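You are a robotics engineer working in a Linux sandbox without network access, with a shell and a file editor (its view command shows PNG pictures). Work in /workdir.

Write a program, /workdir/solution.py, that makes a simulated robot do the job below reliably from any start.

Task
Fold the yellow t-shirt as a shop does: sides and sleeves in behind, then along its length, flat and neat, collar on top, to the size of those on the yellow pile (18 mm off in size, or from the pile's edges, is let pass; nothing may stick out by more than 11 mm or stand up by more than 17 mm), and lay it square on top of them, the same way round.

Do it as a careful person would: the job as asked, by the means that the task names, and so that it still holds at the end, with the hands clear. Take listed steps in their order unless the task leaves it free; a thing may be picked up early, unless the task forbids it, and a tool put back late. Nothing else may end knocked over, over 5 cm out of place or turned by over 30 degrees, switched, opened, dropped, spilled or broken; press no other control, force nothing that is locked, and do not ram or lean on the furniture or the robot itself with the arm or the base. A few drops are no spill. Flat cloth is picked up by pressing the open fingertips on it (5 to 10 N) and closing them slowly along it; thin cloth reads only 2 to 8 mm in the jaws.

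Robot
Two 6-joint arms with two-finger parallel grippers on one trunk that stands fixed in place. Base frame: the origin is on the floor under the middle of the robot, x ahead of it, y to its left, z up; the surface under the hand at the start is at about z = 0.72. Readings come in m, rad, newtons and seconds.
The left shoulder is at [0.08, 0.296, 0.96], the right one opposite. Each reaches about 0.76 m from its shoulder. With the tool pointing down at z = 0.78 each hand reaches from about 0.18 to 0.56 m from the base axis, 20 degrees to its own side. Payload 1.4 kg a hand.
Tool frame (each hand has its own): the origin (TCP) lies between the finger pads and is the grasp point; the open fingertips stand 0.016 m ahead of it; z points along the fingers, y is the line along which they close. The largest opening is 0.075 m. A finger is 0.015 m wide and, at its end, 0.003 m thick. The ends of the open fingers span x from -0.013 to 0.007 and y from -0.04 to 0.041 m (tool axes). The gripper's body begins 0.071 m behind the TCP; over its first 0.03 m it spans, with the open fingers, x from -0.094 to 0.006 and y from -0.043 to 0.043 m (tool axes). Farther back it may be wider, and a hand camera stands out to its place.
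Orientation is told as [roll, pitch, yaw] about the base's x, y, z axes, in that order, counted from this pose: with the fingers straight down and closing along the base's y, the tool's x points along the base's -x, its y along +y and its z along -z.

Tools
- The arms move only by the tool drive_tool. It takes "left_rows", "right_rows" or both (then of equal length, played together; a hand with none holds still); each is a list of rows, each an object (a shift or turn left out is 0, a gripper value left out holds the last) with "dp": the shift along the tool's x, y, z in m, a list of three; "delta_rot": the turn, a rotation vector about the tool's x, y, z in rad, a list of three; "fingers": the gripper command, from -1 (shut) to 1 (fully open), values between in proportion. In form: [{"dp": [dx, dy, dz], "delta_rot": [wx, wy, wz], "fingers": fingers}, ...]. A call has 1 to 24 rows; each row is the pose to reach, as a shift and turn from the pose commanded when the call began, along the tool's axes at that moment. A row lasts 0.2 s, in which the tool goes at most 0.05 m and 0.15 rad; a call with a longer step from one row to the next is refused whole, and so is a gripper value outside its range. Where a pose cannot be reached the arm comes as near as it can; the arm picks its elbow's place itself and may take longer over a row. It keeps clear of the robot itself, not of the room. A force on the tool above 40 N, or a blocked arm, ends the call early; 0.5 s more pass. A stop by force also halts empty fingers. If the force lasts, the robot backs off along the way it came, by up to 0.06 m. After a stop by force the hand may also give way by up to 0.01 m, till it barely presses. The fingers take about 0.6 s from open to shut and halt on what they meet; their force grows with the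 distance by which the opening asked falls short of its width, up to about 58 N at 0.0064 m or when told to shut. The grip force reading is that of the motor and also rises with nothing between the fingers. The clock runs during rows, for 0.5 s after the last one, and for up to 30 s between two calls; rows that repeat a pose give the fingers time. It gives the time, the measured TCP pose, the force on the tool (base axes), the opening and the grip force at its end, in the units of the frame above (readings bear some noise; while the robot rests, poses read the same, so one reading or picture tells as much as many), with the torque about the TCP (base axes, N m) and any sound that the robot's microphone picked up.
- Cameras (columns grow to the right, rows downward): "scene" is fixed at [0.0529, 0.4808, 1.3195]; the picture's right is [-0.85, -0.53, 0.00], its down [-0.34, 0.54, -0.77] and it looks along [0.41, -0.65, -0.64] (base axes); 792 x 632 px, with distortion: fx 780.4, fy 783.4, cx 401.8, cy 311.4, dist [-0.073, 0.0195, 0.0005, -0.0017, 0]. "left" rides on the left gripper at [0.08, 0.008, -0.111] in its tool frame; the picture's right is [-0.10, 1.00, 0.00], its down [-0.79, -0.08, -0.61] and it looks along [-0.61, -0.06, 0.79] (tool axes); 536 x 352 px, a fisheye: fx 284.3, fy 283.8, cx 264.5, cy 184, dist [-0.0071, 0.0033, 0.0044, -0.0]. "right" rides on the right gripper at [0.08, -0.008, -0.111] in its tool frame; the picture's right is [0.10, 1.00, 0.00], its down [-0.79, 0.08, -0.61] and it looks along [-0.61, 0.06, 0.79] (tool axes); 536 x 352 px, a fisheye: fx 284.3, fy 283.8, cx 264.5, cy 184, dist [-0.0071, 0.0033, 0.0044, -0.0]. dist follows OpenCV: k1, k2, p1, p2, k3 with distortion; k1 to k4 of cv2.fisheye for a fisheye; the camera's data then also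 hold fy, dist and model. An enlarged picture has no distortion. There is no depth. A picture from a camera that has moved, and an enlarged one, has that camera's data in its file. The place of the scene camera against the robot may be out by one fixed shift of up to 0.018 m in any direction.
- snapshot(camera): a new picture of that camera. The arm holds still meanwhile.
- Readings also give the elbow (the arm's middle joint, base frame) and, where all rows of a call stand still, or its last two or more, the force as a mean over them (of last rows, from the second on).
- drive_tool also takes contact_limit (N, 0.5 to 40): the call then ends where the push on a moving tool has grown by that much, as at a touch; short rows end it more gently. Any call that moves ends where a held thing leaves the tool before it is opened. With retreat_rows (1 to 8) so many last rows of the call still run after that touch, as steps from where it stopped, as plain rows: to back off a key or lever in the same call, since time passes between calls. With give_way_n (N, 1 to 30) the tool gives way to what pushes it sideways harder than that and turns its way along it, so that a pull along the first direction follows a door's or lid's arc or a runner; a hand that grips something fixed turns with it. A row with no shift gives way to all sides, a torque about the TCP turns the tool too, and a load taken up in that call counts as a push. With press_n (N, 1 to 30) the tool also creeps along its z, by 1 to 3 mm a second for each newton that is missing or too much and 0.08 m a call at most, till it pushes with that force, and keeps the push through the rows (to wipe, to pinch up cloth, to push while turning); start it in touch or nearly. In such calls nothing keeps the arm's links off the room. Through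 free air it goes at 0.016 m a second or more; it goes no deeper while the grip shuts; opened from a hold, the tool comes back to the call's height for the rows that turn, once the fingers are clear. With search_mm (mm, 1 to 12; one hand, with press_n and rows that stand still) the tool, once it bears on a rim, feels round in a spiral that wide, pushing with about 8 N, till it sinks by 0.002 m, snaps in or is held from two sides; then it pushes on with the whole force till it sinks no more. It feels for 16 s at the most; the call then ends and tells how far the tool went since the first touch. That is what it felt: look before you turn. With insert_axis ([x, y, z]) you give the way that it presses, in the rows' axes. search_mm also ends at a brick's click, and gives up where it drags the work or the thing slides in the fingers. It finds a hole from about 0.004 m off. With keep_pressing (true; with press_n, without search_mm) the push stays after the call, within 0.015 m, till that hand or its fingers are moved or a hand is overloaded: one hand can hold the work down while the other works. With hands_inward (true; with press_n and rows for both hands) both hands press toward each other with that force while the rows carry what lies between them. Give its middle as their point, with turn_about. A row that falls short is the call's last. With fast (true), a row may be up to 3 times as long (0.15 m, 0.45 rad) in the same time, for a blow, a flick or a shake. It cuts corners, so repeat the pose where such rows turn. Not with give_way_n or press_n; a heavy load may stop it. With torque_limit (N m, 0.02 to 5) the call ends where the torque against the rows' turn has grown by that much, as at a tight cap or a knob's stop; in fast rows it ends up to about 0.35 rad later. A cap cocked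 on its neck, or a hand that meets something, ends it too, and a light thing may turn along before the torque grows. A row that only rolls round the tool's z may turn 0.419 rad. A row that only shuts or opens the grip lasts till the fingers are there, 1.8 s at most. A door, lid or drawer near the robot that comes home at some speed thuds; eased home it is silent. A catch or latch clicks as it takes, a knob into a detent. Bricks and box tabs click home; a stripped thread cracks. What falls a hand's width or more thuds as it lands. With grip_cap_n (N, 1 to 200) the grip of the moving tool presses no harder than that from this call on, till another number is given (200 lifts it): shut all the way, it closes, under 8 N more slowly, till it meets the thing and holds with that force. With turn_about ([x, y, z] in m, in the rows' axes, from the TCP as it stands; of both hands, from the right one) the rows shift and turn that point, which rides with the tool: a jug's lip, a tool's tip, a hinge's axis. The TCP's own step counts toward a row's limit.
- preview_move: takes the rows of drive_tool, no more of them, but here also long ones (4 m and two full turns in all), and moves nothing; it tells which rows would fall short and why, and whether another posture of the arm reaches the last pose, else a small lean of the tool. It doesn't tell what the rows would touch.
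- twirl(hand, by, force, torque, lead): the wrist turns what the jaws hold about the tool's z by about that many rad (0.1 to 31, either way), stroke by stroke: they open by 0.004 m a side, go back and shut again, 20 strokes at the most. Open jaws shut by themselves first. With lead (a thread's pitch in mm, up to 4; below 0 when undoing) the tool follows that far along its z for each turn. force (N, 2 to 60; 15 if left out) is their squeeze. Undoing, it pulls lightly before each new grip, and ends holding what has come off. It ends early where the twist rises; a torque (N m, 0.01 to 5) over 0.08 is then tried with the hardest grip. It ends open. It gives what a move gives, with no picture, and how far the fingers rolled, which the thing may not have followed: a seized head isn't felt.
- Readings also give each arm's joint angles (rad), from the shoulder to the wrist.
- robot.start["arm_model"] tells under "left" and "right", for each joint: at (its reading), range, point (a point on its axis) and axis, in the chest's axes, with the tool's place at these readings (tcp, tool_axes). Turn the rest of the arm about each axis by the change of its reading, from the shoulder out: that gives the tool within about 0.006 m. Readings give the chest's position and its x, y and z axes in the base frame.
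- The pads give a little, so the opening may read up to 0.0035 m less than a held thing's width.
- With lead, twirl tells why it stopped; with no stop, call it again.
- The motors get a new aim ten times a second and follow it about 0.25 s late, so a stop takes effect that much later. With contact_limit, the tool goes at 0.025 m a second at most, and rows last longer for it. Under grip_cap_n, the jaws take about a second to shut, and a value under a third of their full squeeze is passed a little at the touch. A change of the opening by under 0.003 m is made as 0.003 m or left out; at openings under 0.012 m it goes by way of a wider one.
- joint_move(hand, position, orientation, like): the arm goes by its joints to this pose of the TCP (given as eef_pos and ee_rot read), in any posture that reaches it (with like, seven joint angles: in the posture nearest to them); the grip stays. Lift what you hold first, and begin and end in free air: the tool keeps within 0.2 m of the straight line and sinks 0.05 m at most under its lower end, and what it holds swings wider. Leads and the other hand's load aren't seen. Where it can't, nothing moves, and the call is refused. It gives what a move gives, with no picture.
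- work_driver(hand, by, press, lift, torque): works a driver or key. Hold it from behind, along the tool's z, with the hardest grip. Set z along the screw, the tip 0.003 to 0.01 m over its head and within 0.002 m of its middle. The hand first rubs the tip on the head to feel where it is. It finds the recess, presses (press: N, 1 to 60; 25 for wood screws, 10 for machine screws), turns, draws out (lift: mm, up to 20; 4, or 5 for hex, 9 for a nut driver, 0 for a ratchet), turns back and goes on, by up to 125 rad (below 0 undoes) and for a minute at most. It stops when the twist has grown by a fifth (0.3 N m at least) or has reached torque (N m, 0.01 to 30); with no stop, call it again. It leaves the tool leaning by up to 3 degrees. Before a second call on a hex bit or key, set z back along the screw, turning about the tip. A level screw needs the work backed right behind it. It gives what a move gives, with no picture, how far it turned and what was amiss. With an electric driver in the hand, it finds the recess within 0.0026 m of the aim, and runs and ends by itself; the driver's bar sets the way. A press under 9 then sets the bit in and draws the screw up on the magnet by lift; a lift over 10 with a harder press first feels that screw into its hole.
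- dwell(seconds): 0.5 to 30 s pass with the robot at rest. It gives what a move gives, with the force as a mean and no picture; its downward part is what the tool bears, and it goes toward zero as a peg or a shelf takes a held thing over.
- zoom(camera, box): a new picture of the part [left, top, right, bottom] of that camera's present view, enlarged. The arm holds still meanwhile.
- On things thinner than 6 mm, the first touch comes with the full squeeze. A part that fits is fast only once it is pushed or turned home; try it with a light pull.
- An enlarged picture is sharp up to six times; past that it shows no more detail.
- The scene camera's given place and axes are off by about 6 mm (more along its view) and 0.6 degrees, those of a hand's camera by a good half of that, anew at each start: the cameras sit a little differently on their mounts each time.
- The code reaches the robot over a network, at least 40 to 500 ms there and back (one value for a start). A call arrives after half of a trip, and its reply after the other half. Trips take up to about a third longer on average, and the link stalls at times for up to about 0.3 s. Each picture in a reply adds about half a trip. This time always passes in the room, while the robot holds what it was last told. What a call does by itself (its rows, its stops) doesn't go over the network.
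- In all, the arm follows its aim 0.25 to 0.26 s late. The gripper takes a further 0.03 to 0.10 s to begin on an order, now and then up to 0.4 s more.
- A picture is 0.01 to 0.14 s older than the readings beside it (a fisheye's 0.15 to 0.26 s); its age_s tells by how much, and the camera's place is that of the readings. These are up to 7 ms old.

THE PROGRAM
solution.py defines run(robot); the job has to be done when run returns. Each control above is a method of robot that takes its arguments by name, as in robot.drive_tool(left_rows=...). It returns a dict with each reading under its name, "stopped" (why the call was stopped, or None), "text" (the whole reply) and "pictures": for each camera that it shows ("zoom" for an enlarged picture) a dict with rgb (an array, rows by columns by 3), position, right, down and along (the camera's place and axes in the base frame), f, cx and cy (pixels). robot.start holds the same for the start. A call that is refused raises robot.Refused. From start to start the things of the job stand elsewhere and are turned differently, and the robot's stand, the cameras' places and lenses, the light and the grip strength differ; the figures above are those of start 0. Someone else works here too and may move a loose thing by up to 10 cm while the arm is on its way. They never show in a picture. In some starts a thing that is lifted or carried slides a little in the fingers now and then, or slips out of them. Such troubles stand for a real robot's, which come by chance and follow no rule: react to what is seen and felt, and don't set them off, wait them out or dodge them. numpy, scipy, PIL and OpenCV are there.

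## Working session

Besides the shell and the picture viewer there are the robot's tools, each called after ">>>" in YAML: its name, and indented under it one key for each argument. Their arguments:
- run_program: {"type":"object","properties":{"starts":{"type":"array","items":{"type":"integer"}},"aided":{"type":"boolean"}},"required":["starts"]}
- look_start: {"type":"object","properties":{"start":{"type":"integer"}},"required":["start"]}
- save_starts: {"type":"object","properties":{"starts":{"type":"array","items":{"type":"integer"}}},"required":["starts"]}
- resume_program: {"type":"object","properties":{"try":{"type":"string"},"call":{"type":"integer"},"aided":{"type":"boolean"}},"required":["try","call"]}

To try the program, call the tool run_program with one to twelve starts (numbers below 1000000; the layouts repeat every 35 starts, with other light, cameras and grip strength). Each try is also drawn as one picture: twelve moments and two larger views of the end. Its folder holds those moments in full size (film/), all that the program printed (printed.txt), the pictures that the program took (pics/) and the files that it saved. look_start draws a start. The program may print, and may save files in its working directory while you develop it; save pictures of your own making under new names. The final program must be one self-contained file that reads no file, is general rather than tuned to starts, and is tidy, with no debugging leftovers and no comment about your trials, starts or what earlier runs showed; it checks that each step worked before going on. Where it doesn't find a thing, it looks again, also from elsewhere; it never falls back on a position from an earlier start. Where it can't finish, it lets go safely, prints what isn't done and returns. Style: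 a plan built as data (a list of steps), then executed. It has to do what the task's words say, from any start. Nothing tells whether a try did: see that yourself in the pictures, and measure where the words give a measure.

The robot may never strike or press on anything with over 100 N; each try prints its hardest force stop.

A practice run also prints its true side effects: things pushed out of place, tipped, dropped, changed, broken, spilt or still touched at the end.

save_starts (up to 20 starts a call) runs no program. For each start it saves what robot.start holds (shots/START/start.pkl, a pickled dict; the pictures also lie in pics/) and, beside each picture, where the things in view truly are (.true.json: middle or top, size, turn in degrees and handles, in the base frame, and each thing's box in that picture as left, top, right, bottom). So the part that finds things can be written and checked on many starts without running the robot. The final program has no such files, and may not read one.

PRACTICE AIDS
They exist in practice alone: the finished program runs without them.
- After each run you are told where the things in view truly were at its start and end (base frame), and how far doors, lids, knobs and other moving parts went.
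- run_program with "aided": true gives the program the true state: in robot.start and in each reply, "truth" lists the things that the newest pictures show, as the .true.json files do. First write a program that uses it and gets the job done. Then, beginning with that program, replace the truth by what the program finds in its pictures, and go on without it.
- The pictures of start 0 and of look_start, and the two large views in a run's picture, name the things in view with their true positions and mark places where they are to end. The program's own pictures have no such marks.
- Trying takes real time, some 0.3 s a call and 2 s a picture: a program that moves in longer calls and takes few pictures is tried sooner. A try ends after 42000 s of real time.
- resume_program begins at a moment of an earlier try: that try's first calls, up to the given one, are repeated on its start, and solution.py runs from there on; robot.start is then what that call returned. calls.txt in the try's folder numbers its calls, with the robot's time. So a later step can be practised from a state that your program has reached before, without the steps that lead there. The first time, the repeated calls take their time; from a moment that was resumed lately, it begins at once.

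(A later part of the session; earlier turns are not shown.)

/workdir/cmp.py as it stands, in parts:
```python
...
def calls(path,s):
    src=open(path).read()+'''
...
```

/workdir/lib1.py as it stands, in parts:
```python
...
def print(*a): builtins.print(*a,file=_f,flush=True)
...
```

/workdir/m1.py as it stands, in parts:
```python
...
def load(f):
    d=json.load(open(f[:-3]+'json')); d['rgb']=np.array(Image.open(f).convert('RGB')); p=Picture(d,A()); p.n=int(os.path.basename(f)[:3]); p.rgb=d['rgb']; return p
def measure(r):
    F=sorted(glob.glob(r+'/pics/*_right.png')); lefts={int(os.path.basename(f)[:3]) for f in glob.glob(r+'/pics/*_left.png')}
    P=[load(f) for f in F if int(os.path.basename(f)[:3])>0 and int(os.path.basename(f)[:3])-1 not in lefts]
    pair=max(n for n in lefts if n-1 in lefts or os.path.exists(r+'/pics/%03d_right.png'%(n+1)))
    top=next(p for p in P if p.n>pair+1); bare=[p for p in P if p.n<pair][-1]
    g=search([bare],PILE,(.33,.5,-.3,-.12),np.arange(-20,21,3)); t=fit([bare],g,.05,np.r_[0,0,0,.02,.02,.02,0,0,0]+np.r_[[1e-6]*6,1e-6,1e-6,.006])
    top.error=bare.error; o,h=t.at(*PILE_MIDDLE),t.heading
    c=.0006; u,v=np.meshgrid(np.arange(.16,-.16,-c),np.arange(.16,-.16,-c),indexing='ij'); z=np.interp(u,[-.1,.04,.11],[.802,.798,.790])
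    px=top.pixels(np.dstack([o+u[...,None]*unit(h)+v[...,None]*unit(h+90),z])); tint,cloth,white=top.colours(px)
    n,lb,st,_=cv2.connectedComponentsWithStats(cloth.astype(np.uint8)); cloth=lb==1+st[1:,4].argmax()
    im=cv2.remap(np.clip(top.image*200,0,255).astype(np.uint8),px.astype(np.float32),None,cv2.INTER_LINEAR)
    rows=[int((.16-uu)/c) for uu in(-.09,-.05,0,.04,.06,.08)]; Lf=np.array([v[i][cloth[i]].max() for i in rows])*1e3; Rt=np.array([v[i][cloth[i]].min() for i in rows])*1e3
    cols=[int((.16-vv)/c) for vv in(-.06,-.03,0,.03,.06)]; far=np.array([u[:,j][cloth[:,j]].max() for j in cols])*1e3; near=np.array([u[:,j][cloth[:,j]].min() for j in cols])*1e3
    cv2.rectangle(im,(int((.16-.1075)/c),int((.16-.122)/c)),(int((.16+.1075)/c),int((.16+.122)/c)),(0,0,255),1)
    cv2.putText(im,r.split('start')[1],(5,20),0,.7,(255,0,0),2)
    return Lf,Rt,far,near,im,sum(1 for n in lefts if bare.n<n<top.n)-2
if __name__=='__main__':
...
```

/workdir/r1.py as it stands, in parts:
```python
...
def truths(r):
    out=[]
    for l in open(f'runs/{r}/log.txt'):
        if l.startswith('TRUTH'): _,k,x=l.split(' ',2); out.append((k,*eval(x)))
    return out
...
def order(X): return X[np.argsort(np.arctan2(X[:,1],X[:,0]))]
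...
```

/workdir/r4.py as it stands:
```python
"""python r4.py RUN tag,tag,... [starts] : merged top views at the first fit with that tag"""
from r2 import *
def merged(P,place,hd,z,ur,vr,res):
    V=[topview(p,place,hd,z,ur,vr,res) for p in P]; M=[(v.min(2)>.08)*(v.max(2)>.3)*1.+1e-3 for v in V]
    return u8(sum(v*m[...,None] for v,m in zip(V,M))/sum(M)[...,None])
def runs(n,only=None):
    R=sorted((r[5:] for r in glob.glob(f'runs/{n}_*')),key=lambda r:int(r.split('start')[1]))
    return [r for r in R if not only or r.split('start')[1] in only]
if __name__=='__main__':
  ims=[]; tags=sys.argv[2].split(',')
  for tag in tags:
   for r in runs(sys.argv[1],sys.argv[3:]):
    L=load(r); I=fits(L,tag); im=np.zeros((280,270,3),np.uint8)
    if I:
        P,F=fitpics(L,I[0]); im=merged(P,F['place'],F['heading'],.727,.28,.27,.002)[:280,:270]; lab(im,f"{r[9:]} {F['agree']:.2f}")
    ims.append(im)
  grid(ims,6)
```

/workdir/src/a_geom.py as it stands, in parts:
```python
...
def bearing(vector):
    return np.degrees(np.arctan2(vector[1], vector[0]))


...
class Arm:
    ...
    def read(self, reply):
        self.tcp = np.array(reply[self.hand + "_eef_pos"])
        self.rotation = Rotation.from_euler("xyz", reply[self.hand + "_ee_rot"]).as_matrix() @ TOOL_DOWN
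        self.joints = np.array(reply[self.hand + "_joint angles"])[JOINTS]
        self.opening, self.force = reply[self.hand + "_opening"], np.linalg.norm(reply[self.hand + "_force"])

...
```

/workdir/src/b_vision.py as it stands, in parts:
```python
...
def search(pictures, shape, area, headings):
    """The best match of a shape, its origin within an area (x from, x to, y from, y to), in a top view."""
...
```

View /workdir/v/m.jpg

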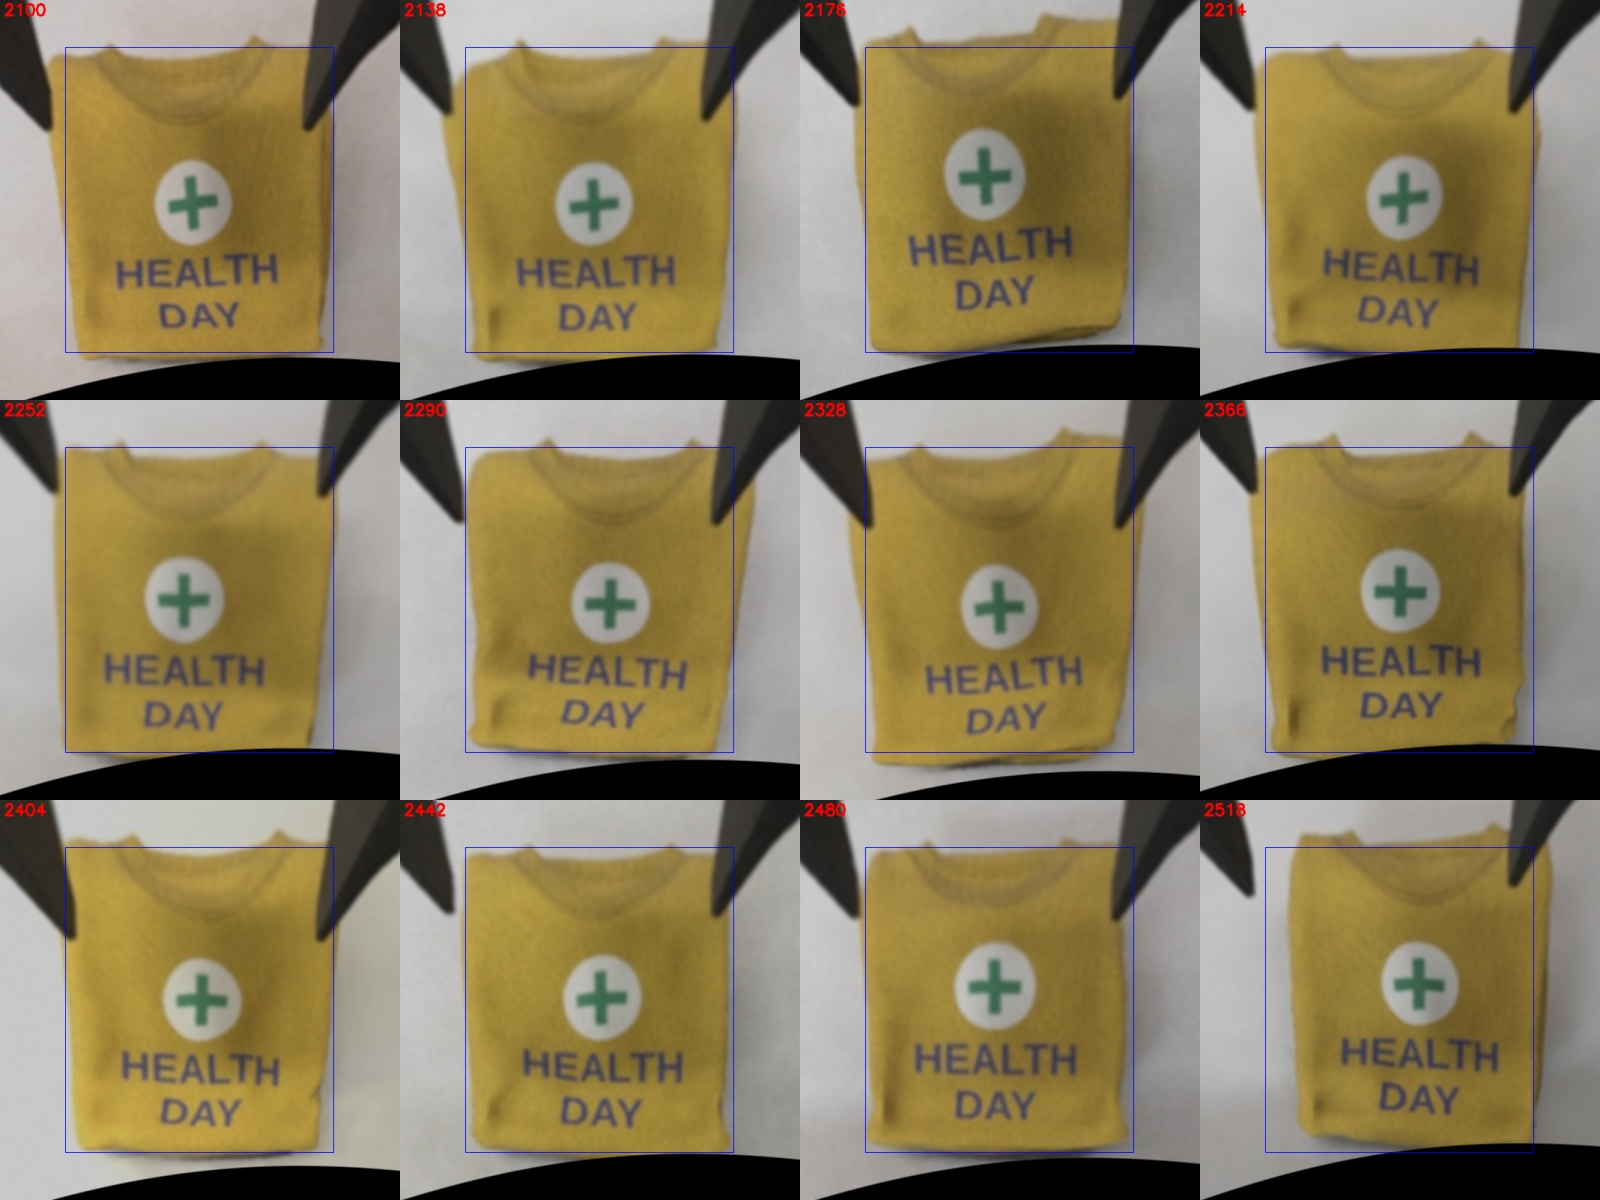

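```bash
cd /workdir; python - <<'E'
s=open('m1.py').read()
a=s.index("    F=sorted(glob"); b=s.index("    g=search(")
s=s[:a]+'''    F=[f for f in sorted(glob.glob(r+'/pics/*.png')) if int(os.path.basename(f)[:3])>0]; calls=[l.split()[-1] for l in open(r+'/calls.txt') if l[0].isdigit()]
    groups=[]; it=iter(F)
    for i,c in enumerate(calls):
        if c=='snapshot':
            if calls[i-1]!='snapshot': groups.append([])
            groups[-1].append(next(it))
    groups=[[f for f in g if 'scene' not in f] for g in groups]; groups=[g for g in groups if g]
    pair=max(i for i,g in enumerate(groups) if len(g)==2 and 'left' in g[0]); first=max(i for i,g in enumerate(groups[:pair]) if len(g)==1)
    bare,top=load(groups[first][0]),load(groups[pair+1][0])
'''+s[b:]
s=s.replace("sum(1 for n in lefts if bare.n<n<top.n)-2","pair-first-2")
open('m1.py','w').write(s)
E
python m1.py 042; cat > t042.py <<'E'
import numpy as np
# start: middle, hemL, hemR, neck, top shirt (x,y,yaw), lowest at end, lowest at start, top at start
D={2100:([.35,-.343],[.476,-.355],(.358,-.346,-100),(.363,-.352,-101),(.348,-.345,-95),(.345,-.345,-93)),
2138:([.476,-.538],[.598,-.522],(.485,-.541,-83),(.492,-.534,-84),(.479,-.544,-90),(.475,-.548,-88)),
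2176:([.466,-.373],[.593,-.343],(.475,-.383,-81),(.482,-.374,-83),(.475,-.371,-86),(.469,-.378,-85)),
2214:([.508,-.402],[.634,-.392],(.514,-.402,-82),(.522,-.393,-83),(.517,-.38,-92),(.514,-.383,-91)),
2252:([.444,-.466],[.566,-.434],(.454,-.467,-77),(.459,-.458,-79),(.447,-.463,-82),(.442,-.472,-81)),
2290:([.334,-.514],[.452,-.538],(.341,-.51,-97),(.345,-.514,-99),(.336,-.497,-94),(.333,-.498,-92)),
2328:([.339,-.419],[.46,-.434],(.339,-.417,-102),(.348,-.428,-101),(.329,-.406,-96),(.326,-.405,-94)),
2366:([.428,-.374],[.557,-.375],(.434,-.382,-86),(.441,-.377,-88),(.439,-.373,-88),(.433,-.379,-87)),
2404:([.368,-.356],[.483,-.395],(.371,-.358,-106),(.375,-.361,-108),(.361,-.351,-105),(.357,-.348,-104)),
2442:([.384,-.428],[.51,-.428],(.395,-.427,-90),(.399,-.426,-92),(.386,-.418,-94),(.383,-.418,-93)),
2480:([.386,-.438],[.51,-.47],(.392,-.443,-104),(.396,-.447,-106),(.4,-.447,-107),(.396,-.445,-106)),
2518:([.353,-.35],[.481,-.356],(.362,-.341,-93),(.365,-.341,-95),(.359,-.323,-88),(.353,-.329,-87))}
def loc(p,b):
    h=np.radians(b[2]+90); d=np.subtract(p[:2],b[:2])*1e3; return np.round([d@[np.cos(h),np.sin(h)],d@[-np.sin(h),np.cos(h)]])
for s,(m,n,t,l,l0,t0) in D.items():
    a,b=loc(m,t),loc(n,t); print(s,'middle',a,'neck',b,'axis %.0f'%np.degrees(np.arctan2(*(b-a)[::-1])),'| pile off %.0f mm %d deg'%(max(np.hypot(l[0]-l0[0],l[1]-l0[1]),np.hypot(t[0]-t0[0],t[1]-t0[1]))*1e3,t[2]-t0[2]),'shear',loc(t,l)-loc(t0,l0))
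E
python t042.py
```

```text
2100 looks 1 width [196 205 215 221 226 203] left 121 right -105 mid [2. 8.] neck 112 far 119 near -126 length 245
2138 looks 1 width [195 203 215 226 229 223] left 122 right -106 mid [2. 8.] neck 110 far 121 near -127 length 249
2176 looks 2 width [200 205 212 213 211 198] left 117 right -96 mid [10.  9.] neck 112 far 125 near -130 length 256
2214 looks 2 width [195 202 212 221 221 218] left 113 right -108 mid [3. 2.] neck 109 far 120 near -121 length 242
2252 looks 1 width [199 205 212 218 220 219] left 113 right -106 mid [8. 3.] neck 110 far 118 near -125 length 244
2290 looks 2 width [193 201 209 218 224 224] left 104 right -120 mid [ 1. -7.] neck 110 far 115 near -123 length 239
2328 looks 1 width [194 202 217 226 229 196] left 117 right -111 mid [2. 3.] neck 109 far 128 near -130 length 259
2366 looks 2 width [190 202 208 211 212 214] left 116 right -97 mid [ 3. 11.] neck 112 far 127 near -127 length 254
2404 looks 1 width [195 199 208 215 195 197] left 107 right -107 mid [3. 4.] neck 112 far 128 near -123 length 251
2442 looks 1 width [196 202 206 208 209 194] left 107 right -100 mid [2. 3.] neck 109 far 119 near -126 length 245
2480 looks 1 width [196 199 203 203 204 197] left 109 right -98 mid [2. 7.] neck 114 far 120 near -120 length 241
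2518 looks 1 width [188 194 200 202 203 203] left 94 right -110 mid [-6. -7.] neck 111 far 118 near -127 length 245
[195. 201. 210. 215. 215. 207.] [ 3.  3.  5.  8. 11. 11.]
2100 middle [-8.  2.] neck [118.  12.] axis 5 | pile off 17 mm -7 deg shear [-3.  5.]
2138 middle [-9.  4.] neck [114.   5.] axis 0 | pile off 16 mm 5 deg shear [-4. -2.]
2176 middle [-7. 11.] neck [123.  21.] axis 4 | pile off 8 mm 4 deg shear [-2. -1.]
2214 middle [-6.  1.] neck [120.  -7.] axis -4 | pile off 19 mm 9 deg shear [-6. -5.]
2252 middle [-10.   3.] neck [117.   7.] axis 2 | pile off 13 mm 4 deg shear [-1.  0.]
2290 middle [-6. -5.] neck [114. -14.] axis -4 | pile off 19 mm -5 deg shear [-2.  4.]
2328 middle [ 0. -2.] neck [122.   9.] axis 5 | pile off 29 mm -8 deg shear [-8.  8.]
2366 middle [-5.  8.] neck [123.  -2.] axis -4 | pile off 4 mm 1 deg shear [-1.  1.]
2404 middle [-3.  1.] neck [118.  -5.] axis -3 | pile off 17 mm -2 deg shear [0. 0.]
2442 middle [-11.  -1.] neck [115.  -1.] axis 0 | pile off 15 mm 3 deg shear [-1. -1.]
2480 middle [-7.  3.] neck [121.   2.] axis -0 | pile off 4 mm 2 deg shear [-1.  2.]
2518 middle [-9. -9.] neck [120.  -9.] axis 0 | pile off 19 mm -6 deg shear [3. 6.]
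```

View /workdir/v/m.jpg

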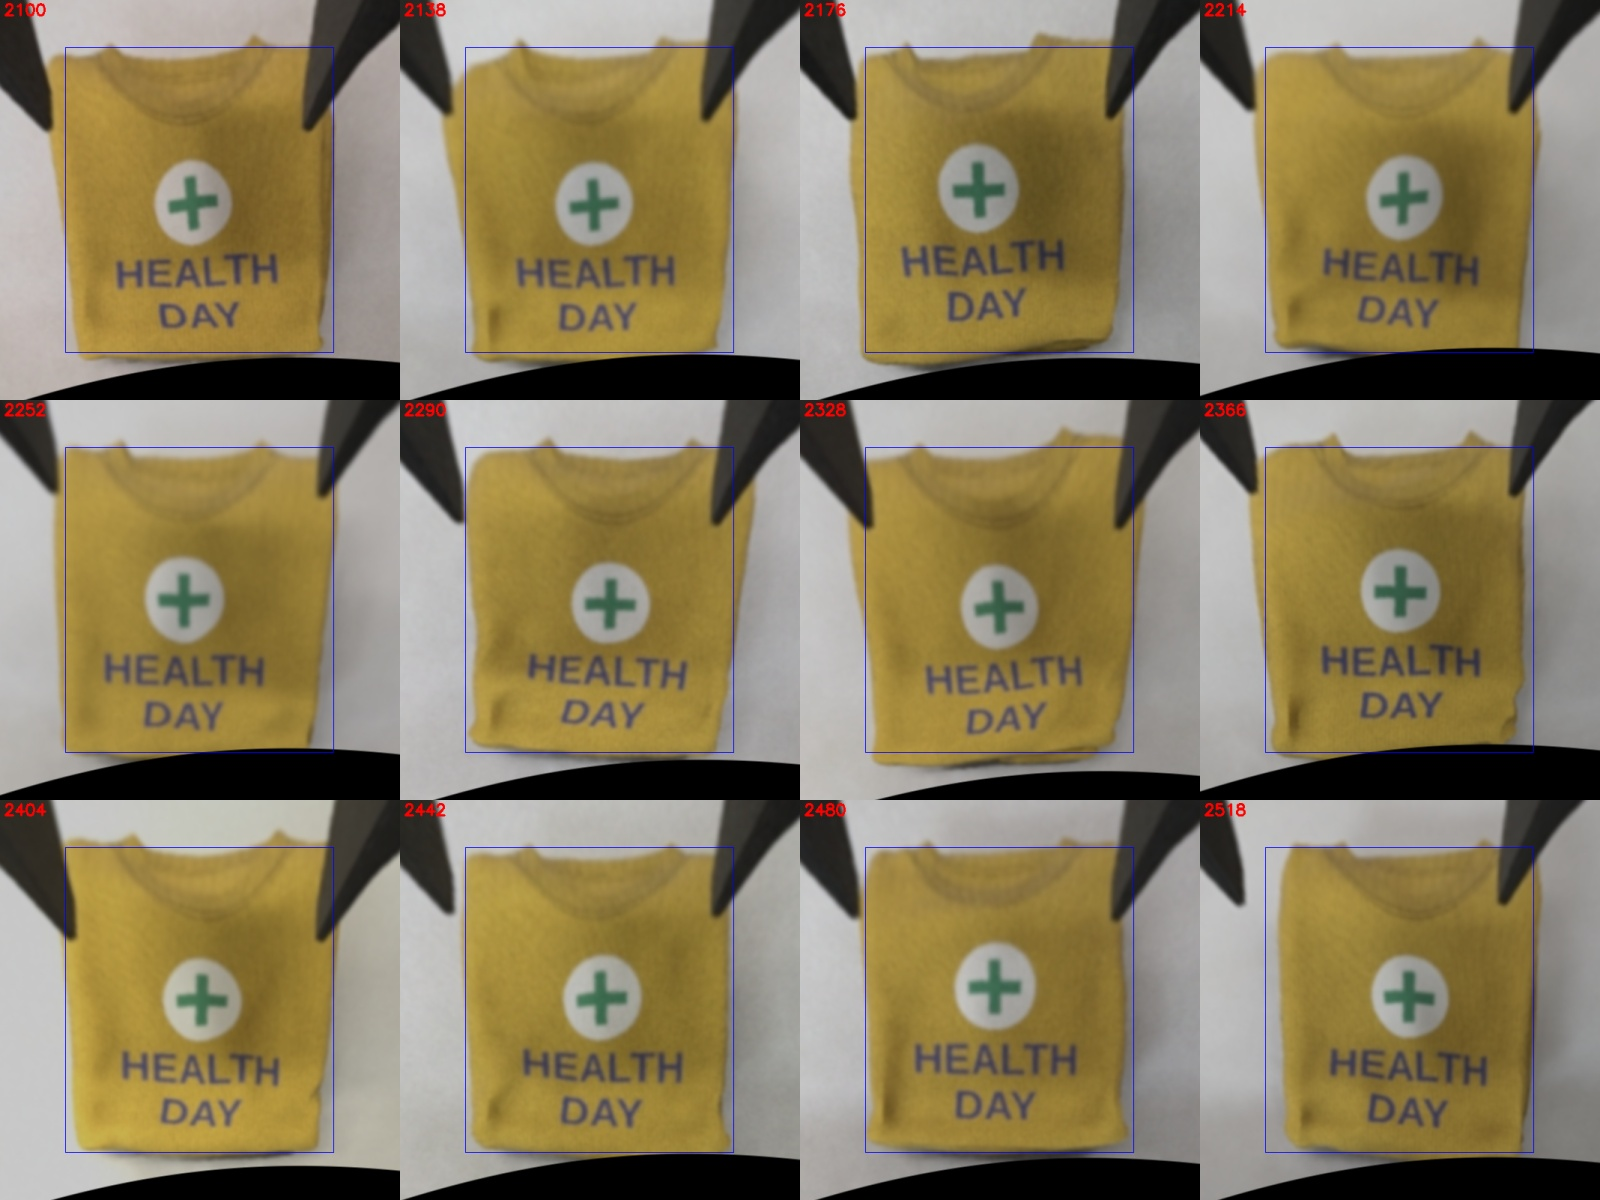

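View /workdir/runs/042_start2480/film.png

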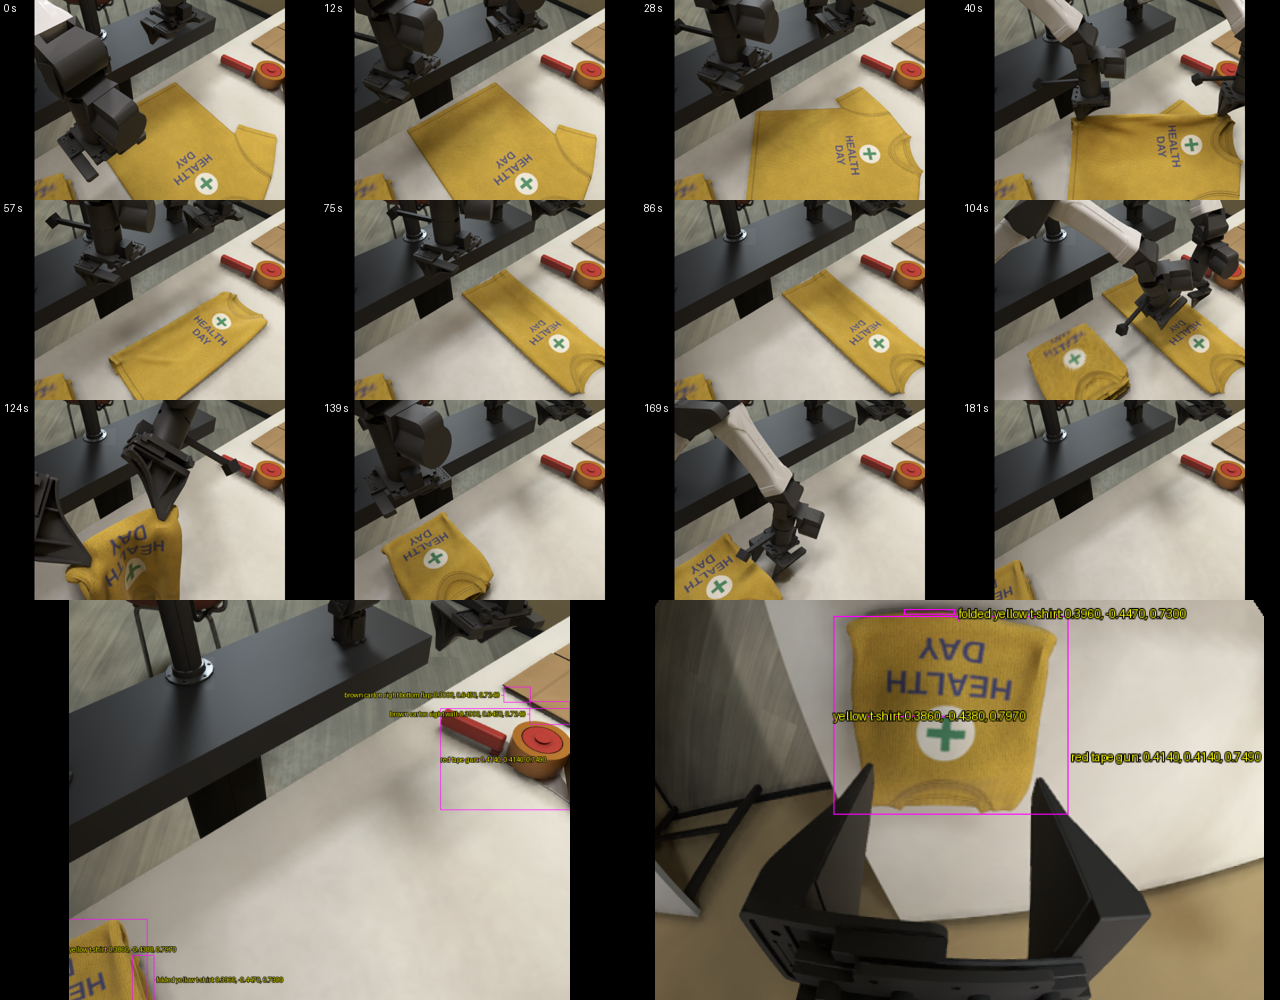

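```bash
cd /workdir; python -c "
from PIL import Image; import glob
print(Image.open('runs/042_start2480/film.png').size,[ (f[-12:],Image.open(f).size) for f in sorted(glob.glob('runs/042_start2480/film/*'))][-2:])"
```

```text
(1280, 1000) [('/10_169s.png', (640, 400)), ('/11_181s.png', (640, 400))]
```

```bash
cd /workdir; cat > r54.py <<'E'
from r4 import *
R=[]
for n in ('034','036','037','038','040','041'):
  for r in runs(n):
    try: T=truths(r)
    except Exception: continue
    X=[x for x in T if x[0]=='leave_shirt' and x[1] and x[2]]; S=[x for x in T if x[0]=='turn_strip' and x[1]]
    if not X or not S: continue
    k,t,pl=X[0]; o,h=np.array(pl[-1][0][:2]),pl[-1][1]; O=loc(t['own_corners'],o,h)*1e3-[0,0,782]; C=order(loc(t['corners'],o,h))*1e3
    if t['top_z']>.83: continue
    s=S[-1][1]; nk=np.array(s['neck'][:2]); hh=bearing(nk-np.array(s['centre'][:2])); SO=loc(s['own_corners'],nk,hh)*1e3
    R.append([int(n),int(r[9:]),t['top_z']*1e3-782,t['centre'][2]*1e3-782,O[0,0],O[1,0],O[:2,0].min(),O[:2,2].max(),O[0,1]-O[1,1],O[2,0],O[3,0],O[2,1],O[3,1],O[2,2],O[3,2],C[2,1]-C[1,1],C[3,1]-C[0,1],s['top_z']*1e3-720,SO[2,1]-SO[3,1]])
R=np.array(R); names='run start top mid hemLu hemRu hemmin hemz hemgap slRu slLu slRv slLv slRz slLz shW nearW striptop stripoverlap'.split()
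np.set_printoptions(linewidth=220,suppress=True); print(len(R))
for i,nm in enumerate(names[2:],2): print(nm.ljust(14),'mean %6.1f sd %5.1f corr top %5.2f mid %5.2f'%(R[:,i].mean(),R[:,i].std(),np.corrcoef(R[:,i],R[:,2])[0,1],np.corrcoef(R[:,i],R[:,3])[0,1]))
for s in sorted(set(R[:,1])):
    q=R[R[:,1]==s]
    if len(q)>1: print(int(s),q[:,2].round().astype(int),q[:,3].round().astype(int))
for n in sorted(set(R[:,0])): q=R[R[:,0]==n]; print(n,len(q),q[:,2].mean().round(1),q[:,2].max())
for cols in ([3],[3,14],[3,14,6],[6,14],[6,15,7]):
    A=np.c_[R[:,cols],np.ones(len(R))]; b=np.linalg.lstsq(A,R[:,2],rcond=None)[0]; print([names[c] for c in cols],b.round(3),(R[:,2]-A@b).std().round(2))
E
python r54.py
```

```text
36
top            mean   35.7 sd   3.7 corr top  1.00 mid  0.79
mid            mean   13.2 sd   1.2 corr top  0.79 mid  1.00
hemLu          mean   77.8 sd  12.9 corr top -0.20 mid -0.27
hemRu          mean   86.0 sd  13.4 corr top -0.30 mid -0.27
hemmin         mean   74.3 sd  10.8 corr top -0.31 mid -0.38
hemz           mean   11.2 sd   4.0 corr top  0.20 mid  0.14
hemgap         mean   87.5 sd  23.7 corr top -0.46 mid -0.50
slRu           mean   56.6 sd   9.9 corr top -0.08 mid -0.23
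slLu           mean   50.8 sd   9.7 corr top  0.10 mid -0.07
slRv           mean    0.4 sd  15.7 corr top -0.31 mid -0.42
slLv           mean  -22.4 sd  15.9 corr top  0.23 mid  0.11
slRz           mean   11.3 sd   4.9 corr top  0.26 mid  0.41
slLz           mean   21.3 sd   5.4 corr top  0.06 mid  0.30
shW            mean  223.4 sd  11.3 corr top -0.58 mid -0.58
nearW          mean  196.7 sd  13.0 corr top  0.31 mid  0.33
striptop       mean   21.6 sd   2.4 corr top  0.20 mid  0.01
stripoverlap   mean   96.6 sd  12.2 corr top -0.16 mid -0.05
1049 [34 35 35] [13 14 13]
1066 [35 37 31] [13 12 12]
1107 [37 32 32] [14 12 13]
1290 [34 32 33] [13 12 12]
1440 [42 33 39] [15 13 14]
1463 [34 38 41] [13 14 15]
1474 [39 39 31] [15 14 11]
1502 [39 37 30] [12 14 11]
1519 [41 30 32] [14 12 12]
1523 [37 39 40] [14 14 15]
1543 [46 35 33] [15 13 12]
1566 [35 34 33] [15 13 12]
38.0 12 37.8 46.0
40.0 12 35.1 39.0
41.0 12 34.2 41.0
['mid'] [2.5 2.6] 2.25
['mid', 'slLz'] [ 2.7 -0.1  3. ] 2.15
['mid', 'slLz', 'hemmin'] [ 2.7 -0.1  0.   2.1] 2.15
['hemmin', 'slLz'] [-0.1  0.  42.5] 3.51
['hemmin', 'shW', 'hemz'] [-0.1 -0.2  0.2 85.6] 2.65
```

```bash
cd /workdir; python - <<'E'
import glob,itertools
for r in sorted(glob.glob('runs/042_start*')):
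    c=[l.split() for l in open(r+'/calls.txt') if l[0].isdigit()]
    print(r[-4:],' '.join(('%d'%n if k=='drive_tool' else 'S'*n) for k,n in ((k,len(list(g))) for k,g in itertools.groupby(x[-1] for x in c))))
E
cat > m2.py <<'E'
import sys,glob,numpy as np,cv2
from PIL import Image
ims=[]
for r in sorted(glob.glob(f'runs/{sys.argv[1]}_start*')):
    f=sorted(glob.glob(r+'/film/*'))[int(sys.argv[2])]; im=np.array(Image.open(f).convert('RGB'))[:,70:570].copy(); cv2.putText(im,r[-4:]+' '+f.split('_')[-1][:-4],(5,20),0,.7,(255,0,0),2); ims.append(im)
cv2.imwrite('v/m.jpg',np.vstack([np.hstack(ims[i:i+4]) for i in range(0,len(ims),4)])[...,::-1])
E
python m2.py 042 9
```

```text
2100 1 SS 1 SS 1 S 1 SS 6 SS 1 SS 1 SS 9 SS 6 SS 1 S 1 S 6 S 1 SS 1 SS 8 SS 3 S 10 S 7 S
2138 1 SS 1 SS 1 S 1 SS 6 SS 1 SS 1 SS 9 SS 6 SS 1 S 1 S 6 S 1 SS 1 SS 8 SS 3 S 11 S 8 S 7 S
2176 1 SS 1 SS 1 S 1 SS 6 SS 1 SS 1 SS 9 SS 6 SS 1 S 1 S 6 S 1 SS 1 SS 8 SS 3 SS 3 S 9 S 7 S
2214 1 SS 1 SS 1 S 1 SS 6 SS 1 SS 1 SS 9 SS 6 SS 1 S 1 S 6 S 1 SS 1 SS 8 SS 3 SS 3 S 9 S 8 S 6 S
2252 1 SS 1 SS 1 S 1 SS 6 SS 1 SS 1 SS 9 SS 6 SS 1 S 1 S 6 S 1 SS 1 SS 8 SS 3 S 10 S 8 S
2290 1 SS 1 SS 1 S 1 SS 6 SS 1 SS 1 SS 9 SS 6 SS 1 S 1 S 6 S 1 SS 1 SS 8 SS 3 SS 3 S 10 S 7 S 8 S
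2328 1 SS 1 SS 1 S 1 SS 6 SS 1 SS 1 SS 9 SS 6 SS 1 S 1 S 6 S 1 SS 1 SS 8 SS 3 S 9 S 7 S 7 S
2366 1 SS 1 SS 1 S 1 SS 6 SS 1 SS 1 SS 9 SS 6 SS 1 S 1 S 6 S 1 SS 1 SS 8 SS 3 SS 3 S 11 S
2404 1 SS 1 SS 1 S 1 SS 6 SS 1 SS 1 SS 9 SS 6 SS 1 S 1 S 6 S 1 SS 1 SS 8 SS 3 S 8 S 7 S
2442 1 SS 1 SS 1 S 1 SS 6 SS 1 SS 1 SS 9 SS 6 SS 1 S 1 S 6 S 1 SS 1 SS 8 SS 3 S 7 S 6 S 9 S 6 S
2480 1 SS 1 SS 1 S 1 SS 6 SS 1 SS 1 SS 9 SS 6 SS 1 S 1 S 6 S 1 SS 1 SS 8 SS 3 S 9 S 8 S
2518 1 SS 1 SS 1 S 1 SS 6 SS 1 SS 1 SS 9 SS 6 SS 1 S 1 S 6 S 1 SS 1 SS 8 SS 3 S 8 S 7 S
```

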